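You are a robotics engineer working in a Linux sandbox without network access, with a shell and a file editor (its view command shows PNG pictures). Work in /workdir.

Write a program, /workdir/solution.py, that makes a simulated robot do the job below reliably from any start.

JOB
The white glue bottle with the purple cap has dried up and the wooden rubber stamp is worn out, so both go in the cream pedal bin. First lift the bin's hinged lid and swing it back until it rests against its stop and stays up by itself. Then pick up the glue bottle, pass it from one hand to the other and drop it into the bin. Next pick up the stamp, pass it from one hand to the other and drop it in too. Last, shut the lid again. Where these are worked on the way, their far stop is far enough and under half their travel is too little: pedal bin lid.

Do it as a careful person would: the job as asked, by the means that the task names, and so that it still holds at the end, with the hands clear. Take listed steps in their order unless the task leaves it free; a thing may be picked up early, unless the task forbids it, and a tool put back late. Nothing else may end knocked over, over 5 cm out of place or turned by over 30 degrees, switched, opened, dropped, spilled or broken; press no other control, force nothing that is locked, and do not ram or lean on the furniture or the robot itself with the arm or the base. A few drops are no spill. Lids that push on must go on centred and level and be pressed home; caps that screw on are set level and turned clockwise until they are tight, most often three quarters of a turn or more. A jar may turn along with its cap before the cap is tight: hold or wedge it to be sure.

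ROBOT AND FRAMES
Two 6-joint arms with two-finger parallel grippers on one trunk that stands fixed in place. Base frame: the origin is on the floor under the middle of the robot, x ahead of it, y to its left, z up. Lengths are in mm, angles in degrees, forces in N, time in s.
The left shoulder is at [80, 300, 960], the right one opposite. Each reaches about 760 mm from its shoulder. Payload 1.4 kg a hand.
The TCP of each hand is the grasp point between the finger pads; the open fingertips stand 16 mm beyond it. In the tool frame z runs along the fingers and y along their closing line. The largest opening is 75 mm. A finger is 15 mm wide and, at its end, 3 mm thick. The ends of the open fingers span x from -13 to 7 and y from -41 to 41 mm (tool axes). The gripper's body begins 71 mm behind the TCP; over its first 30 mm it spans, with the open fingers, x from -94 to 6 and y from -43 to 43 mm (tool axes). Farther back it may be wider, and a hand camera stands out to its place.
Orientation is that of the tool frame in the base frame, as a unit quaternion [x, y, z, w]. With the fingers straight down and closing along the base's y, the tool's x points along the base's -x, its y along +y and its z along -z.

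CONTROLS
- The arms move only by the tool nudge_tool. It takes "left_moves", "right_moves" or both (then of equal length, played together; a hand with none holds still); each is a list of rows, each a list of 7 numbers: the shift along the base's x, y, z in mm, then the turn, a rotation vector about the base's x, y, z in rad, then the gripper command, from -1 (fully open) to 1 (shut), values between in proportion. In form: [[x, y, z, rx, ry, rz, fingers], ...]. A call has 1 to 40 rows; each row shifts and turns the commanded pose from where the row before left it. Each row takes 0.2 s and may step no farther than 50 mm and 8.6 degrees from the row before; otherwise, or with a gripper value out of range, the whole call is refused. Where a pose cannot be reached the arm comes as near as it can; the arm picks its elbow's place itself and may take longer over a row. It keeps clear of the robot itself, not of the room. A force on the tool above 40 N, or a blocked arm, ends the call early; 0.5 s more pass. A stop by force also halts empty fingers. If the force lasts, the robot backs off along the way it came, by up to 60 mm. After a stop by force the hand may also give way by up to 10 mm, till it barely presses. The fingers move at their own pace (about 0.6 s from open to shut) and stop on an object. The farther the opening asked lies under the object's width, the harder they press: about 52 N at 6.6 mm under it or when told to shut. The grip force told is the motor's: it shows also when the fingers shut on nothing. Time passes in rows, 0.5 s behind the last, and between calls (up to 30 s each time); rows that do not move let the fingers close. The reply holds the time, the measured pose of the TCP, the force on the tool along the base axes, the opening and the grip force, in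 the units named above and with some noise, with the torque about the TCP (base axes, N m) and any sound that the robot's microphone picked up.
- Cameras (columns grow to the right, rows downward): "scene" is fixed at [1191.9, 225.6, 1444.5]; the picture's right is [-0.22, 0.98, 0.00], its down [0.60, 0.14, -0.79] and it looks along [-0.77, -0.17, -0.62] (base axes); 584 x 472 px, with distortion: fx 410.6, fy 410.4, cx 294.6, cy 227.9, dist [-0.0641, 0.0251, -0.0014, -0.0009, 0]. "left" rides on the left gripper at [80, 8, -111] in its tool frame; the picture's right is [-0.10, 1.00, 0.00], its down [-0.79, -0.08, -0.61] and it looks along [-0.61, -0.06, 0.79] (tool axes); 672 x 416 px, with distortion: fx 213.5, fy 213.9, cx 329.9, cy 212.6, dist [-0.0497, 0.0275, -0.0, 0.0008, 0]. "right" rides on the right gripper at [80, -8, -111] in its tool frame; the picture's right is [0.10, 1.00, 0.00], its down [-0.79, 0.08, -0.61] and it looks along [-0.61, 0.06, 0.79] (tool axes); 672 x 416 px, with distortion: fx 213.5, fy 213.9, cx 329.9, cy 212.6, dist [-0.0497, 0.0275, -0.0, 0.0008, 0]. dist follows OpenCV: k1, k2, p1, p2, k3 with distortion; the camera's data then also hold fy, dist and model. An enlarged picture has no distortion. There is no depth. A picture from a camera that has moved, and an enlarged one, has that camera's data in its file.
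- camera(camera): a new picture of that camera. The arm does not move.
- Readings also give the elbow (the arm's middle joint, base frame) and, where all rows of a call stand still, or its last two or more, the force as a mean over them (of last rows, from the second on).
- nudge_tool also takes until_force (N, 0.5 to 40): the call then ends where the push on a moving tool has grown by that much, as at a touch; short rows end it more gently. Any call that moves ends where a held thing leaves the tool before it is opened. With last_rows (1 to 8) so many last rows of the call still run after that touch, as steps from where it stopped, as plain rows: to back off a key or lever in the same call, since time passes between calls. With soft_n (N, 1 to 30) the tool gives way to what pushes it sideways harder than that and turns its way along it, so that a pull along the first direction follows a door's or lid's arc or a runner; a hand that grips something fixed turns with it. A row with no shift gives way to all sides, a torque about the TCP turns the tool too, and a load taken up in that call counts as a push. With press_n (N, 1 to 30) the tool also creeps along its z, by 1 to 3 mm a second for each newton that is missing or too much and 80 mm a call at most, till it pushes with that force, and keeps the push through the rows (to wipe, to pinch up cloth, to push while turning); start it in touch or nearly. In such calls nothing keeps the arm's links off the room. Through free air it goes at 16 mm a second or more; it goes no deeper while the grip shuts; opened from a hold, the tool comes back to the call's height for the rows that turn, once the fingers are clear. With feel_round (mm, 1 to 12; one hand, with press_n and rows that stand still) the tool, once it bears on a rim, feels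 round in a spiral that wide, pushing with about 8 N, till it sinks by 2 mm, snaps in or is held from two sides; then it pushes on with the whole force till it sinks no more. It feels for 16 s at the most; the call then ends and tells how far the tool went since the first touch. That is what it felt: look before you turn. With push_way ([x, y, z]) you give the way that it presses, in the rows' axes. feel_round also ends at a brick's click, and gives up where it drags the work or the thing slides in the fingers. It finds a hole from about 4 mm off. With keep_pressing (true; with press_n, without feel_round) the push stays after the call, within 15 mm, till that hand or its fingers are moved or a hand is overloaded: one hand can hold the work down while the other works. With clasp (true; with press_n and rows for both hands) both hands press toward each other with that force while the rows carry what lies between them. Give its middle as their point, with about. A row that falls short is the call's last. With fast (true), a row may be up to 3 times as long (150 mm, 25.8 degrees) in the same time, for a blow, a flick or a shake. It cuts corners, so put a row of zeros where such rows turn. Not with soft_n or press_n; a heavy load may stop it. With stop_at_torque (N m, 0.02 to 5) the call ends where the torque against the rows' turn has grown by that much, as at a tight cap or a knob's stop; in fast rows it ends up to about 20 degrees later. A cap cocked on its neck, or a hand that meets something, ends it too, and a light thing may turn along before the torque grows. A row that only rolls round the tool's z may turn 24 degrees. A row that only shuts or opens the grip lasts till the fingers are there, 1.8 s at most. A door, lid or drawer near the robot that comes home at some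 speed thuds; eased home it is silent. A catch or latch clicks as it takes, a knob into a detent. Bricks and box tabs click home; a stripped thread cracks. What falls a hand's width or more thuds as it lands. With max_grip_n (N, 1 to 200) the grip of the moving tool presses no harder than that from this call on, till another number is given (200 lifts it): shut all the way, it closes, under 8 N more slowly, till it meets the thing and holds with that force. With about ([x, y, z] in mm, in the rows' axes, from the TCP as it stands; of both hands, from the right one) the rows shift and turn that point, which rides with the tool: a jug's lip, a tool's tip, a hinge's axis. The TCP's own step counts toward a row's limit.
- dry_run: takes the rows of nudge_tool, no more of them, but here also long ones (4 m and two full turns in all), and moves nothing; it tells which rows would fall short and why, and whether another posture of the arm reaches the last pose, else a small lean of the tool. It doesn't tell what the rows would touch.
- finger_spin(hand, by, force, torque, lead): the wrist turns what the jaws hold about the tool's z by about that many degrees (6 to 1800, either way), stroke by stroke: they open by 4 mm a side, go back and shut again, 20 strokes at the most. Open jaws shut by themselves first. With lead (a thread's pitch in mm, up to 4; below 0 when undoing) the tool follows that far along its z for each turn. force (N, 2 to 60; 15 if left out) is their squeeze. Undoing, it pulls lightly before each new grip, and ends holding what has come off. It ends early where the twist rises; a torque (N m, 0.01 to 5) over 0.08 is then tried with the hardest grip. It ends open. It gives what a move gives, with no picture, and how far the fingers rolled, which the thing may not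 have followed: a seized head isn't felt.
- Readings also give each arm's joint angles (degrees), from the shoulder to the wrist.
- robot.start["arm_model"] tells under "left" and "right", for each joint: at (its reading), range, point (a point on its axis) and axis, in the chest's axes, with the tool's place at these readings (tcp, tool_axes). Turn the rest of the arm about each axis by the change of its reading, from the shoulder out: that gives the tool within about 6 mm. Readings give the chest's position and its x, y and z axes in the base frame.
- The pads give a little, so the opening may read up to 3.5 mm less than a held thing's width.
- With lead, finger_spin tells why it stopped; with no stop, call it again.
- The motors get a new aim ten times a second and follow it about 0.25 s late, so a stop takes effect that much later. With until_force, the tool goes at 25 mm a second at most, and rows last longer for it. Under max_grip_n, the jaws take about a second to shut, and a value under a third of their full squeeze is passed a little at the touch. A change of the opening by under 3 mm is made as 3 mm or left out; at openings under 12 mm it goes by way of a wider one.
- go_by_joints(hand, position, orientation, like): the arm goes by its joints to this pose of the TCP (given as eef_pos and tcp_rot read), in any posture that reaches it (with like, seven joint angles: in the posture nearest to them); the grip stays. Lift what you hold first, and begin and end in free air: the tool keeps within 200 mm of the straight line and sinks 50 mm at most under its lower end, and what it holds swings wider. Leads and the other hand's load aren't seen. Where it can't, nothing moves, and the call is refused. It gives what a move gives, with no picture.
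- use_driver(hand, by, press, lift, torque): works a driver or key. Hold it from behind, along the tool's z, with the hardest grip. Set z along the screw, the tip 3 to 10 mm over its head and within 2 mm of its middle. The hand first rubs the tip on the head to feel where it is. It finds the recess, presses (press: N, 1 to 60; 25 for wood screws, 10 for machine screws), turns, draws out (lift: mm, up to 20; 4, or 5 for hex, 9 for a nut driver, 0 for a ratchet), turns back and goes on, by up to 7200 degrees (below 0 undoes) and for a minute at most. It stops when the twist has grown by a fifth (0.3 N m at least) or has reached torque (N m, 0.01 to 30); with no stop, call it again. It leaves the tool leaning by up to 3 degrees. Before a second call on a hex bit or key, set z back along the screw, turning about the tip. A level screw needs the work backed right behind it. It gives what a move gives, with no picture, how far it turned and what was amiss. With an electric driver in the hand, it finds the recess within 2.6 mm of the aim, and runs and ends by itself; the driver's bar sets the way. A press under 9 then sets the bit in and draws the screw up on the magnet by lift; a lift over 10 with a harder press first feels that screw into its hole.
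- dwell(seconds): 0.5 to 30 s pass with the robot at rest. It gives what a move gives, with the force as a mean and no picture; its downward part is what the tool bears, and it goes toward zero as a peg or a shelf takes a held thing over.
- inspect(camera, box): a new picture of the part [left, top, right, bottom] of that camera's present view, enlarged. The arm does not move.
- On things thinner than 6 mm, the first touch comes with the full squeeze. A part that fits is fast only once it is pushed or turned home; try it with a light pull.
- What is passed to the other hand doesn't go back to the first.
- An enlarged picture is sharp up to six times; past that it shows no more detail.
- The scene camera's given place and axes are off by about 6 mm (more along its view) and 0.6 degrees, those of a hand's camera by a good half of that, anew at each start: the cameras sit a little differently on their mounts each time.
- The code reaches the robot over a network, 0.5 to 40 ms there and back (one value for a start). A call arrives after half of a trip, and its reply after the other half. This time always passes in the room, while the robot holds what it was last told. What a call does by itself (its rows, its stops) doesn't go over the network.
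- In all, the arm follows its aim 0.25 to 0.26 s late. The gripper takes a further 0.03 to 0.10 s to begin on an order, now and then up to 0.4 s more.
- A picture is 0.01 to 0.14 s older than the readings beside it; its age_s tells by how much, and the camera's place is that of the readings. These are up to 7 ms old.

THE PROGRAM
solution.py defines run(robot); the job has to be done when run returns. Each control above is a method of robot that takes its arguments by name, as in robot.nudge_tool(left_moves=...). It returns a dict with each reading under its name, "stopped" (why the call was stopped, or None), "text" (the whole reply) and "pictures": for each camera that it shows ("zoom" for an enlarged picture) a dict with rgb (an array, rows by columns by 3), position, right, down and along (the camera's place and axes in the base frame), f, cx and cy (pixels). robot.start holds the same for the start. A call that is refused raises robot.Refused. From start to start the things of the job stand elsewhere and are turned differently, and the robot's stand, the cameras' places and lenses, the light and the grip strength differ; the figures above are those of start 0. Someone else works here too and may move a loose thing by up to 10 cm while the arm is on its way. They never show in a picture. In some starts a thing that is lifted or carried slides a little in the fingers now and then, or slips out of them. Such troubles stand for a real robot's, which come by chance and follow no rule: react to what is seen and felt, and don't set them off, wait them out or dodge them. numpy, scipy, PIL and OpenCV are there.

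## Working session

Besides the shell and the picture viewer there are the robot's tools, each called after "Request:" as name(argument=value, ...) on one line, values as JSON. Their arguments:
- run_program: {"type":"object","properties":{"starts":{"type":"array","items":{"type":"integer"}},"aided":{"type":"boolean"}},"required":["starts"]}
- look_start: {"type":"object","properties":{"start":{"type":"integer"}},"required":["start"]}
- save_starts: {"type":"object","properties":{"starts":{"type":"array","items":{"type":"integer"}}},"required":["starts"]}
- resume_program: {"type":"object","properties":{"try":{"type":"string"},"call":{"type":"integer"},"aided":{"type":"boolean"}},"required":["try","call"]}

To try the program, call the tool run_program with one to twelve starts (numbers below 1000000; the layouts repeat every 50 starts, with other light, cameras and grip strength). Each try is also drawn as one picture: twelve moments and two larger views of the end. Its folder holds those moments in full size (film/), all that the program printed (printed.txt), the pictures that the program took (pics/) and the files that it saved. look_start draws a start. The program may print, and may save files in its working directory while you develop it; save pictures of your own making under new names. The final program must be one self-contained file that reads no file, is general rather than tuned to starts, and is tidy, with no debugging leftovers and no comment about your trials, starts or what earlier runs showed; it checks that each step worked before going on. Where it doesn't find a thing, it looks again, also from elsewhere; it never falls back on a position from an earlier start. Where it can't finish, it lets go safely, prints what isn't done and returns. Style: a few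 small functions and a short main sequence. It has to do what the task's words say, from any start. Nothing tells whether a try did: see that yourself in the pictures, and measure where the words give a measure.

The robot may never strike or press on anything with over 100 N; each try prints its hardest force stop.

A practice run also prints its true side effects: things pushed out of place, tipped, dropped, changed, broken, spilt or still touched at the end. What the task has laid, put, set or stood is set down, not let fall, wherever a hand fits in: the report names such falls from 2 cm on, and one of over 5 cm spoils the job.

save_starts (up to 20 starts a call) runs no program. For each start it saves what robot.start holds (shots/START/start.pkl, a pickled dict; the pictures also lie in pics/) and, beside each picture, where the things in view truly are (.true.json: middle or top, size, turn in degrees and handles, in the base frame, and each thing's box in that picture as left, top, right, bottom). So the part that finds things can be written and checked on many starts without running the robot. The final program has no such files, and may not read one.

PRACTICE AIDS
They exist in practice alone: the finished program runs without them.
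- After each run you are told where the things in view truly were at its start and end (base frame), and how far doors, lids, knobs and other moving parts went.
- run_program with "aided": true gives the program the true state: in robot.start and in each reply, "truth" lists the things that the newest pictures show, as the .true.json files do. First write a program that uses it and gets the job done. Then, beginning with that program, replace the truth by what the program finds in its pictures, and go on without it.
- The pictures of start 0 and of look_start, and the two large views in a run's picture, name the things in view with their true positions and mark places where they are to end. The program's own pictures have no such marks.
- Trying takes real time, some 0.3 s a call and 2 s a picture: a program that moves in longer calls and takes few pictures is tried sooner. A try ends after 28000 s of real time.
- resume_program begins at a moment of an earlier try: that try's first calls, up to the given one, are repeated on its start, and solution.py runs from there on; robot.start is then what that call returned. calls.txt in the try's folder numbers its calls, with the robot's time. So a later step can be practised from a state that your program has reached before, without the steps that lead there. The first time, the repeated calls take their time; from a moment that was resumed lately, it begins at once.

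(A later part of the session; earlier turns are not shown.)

View /workdir/view/s19.png

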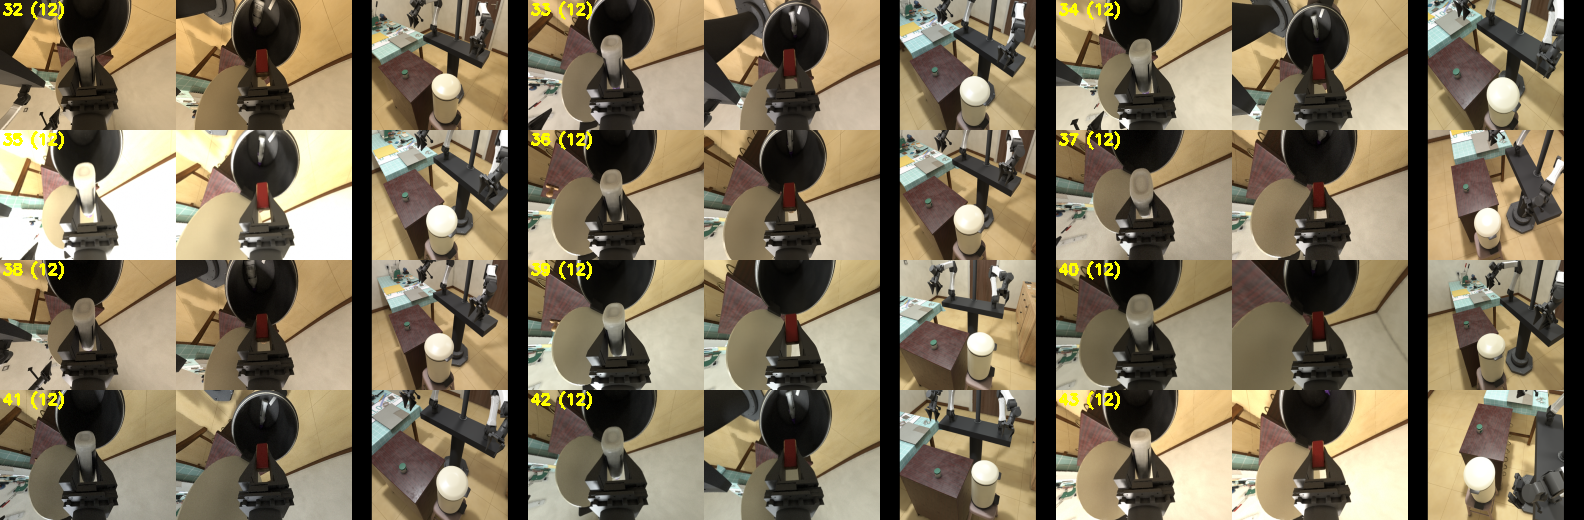

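View /workdir/view/s20.png

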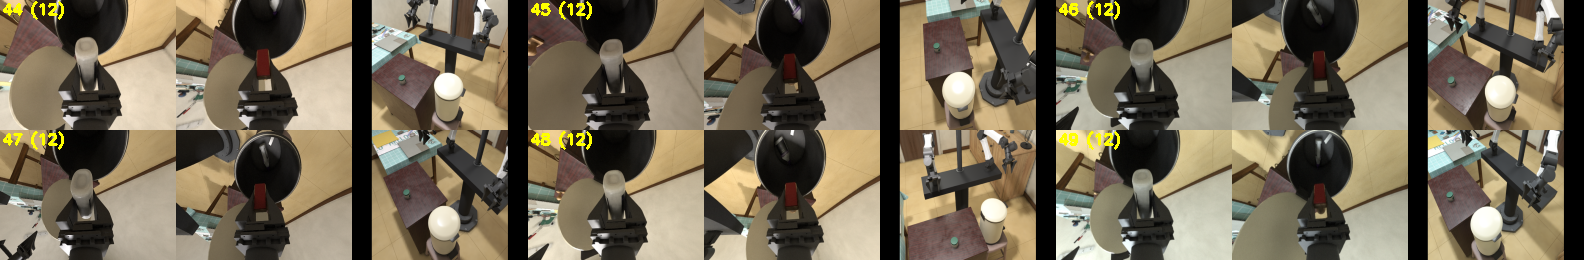

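```bash
cd /workdir/runs && for d in 019_* 020_*; do echo "== $d: $(cat $d/printed.txt | tr '\n' '|' | cut -c1-400)"; done; ls 020_start49; grep -nE "open\(|imwrite|truth|pickle|np\.load|np\.save" /workdir/solution.py
```

```text
== 019_start32: The glue bottle and the stamp are in the bin and its lid is shut.|
== 019_start33: The glue bottle and the stamp are in the bin and its lid is shut.|
== 019_start34: The glue bottle and the stamp are in the bin and its lid is shut.|
== 019_start35: The glue bottle and the stamp are in the bin and its lid is shut.|
== 019_start36: The glue bottle and the stamp are in the bin and its lid is shut.|
== 019_start37: The glue bottle and the stamp are in the bin and its lid is shut.|
== 019_start38: The glue bottle and the stamp are in the bin and its lid is shut.|
== 019_start39: The glue bottle and the stamp are in the bin and its lid is shut.|
== 019_start40: The glue bottle and the stamp are in the bin and its lid is shut.|
== 019_start41: The glue bottle and the stamp are in the bin and its lid is shut.|
== 019_start42: Trouble: the glue bottle slipped out of the right hand.|The glue bottle and the stamp are in the bin and its lid is shut.|
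== 019_start43: The glue bottle and the stamp are in the bin and its lid is shut.|
== 020_start44: The glue bottle and the stamp are in the bin and its lid is shut.|
== 020_start45: The glue bottle and the stamp are in the bin and its lid is shut.|
== 020_start46: The glue bottle and the stamp are in the bin and its lid is shut.|
== 020_start47: The glue bottle and the stamp are in the bin and its lid is shut.|
== 020_start48: The glue bottle and the stamp are in the bin and its lid is shut.|
== 020_start49: The glue bottle and the stamp are in the bin and its lid is shut.|
calls.txt
film
film.png
pics
printed.txt
solution.py
418:    def ease_open(self, side, opening):
950:                self.arms.ease_open("left", 40)
```

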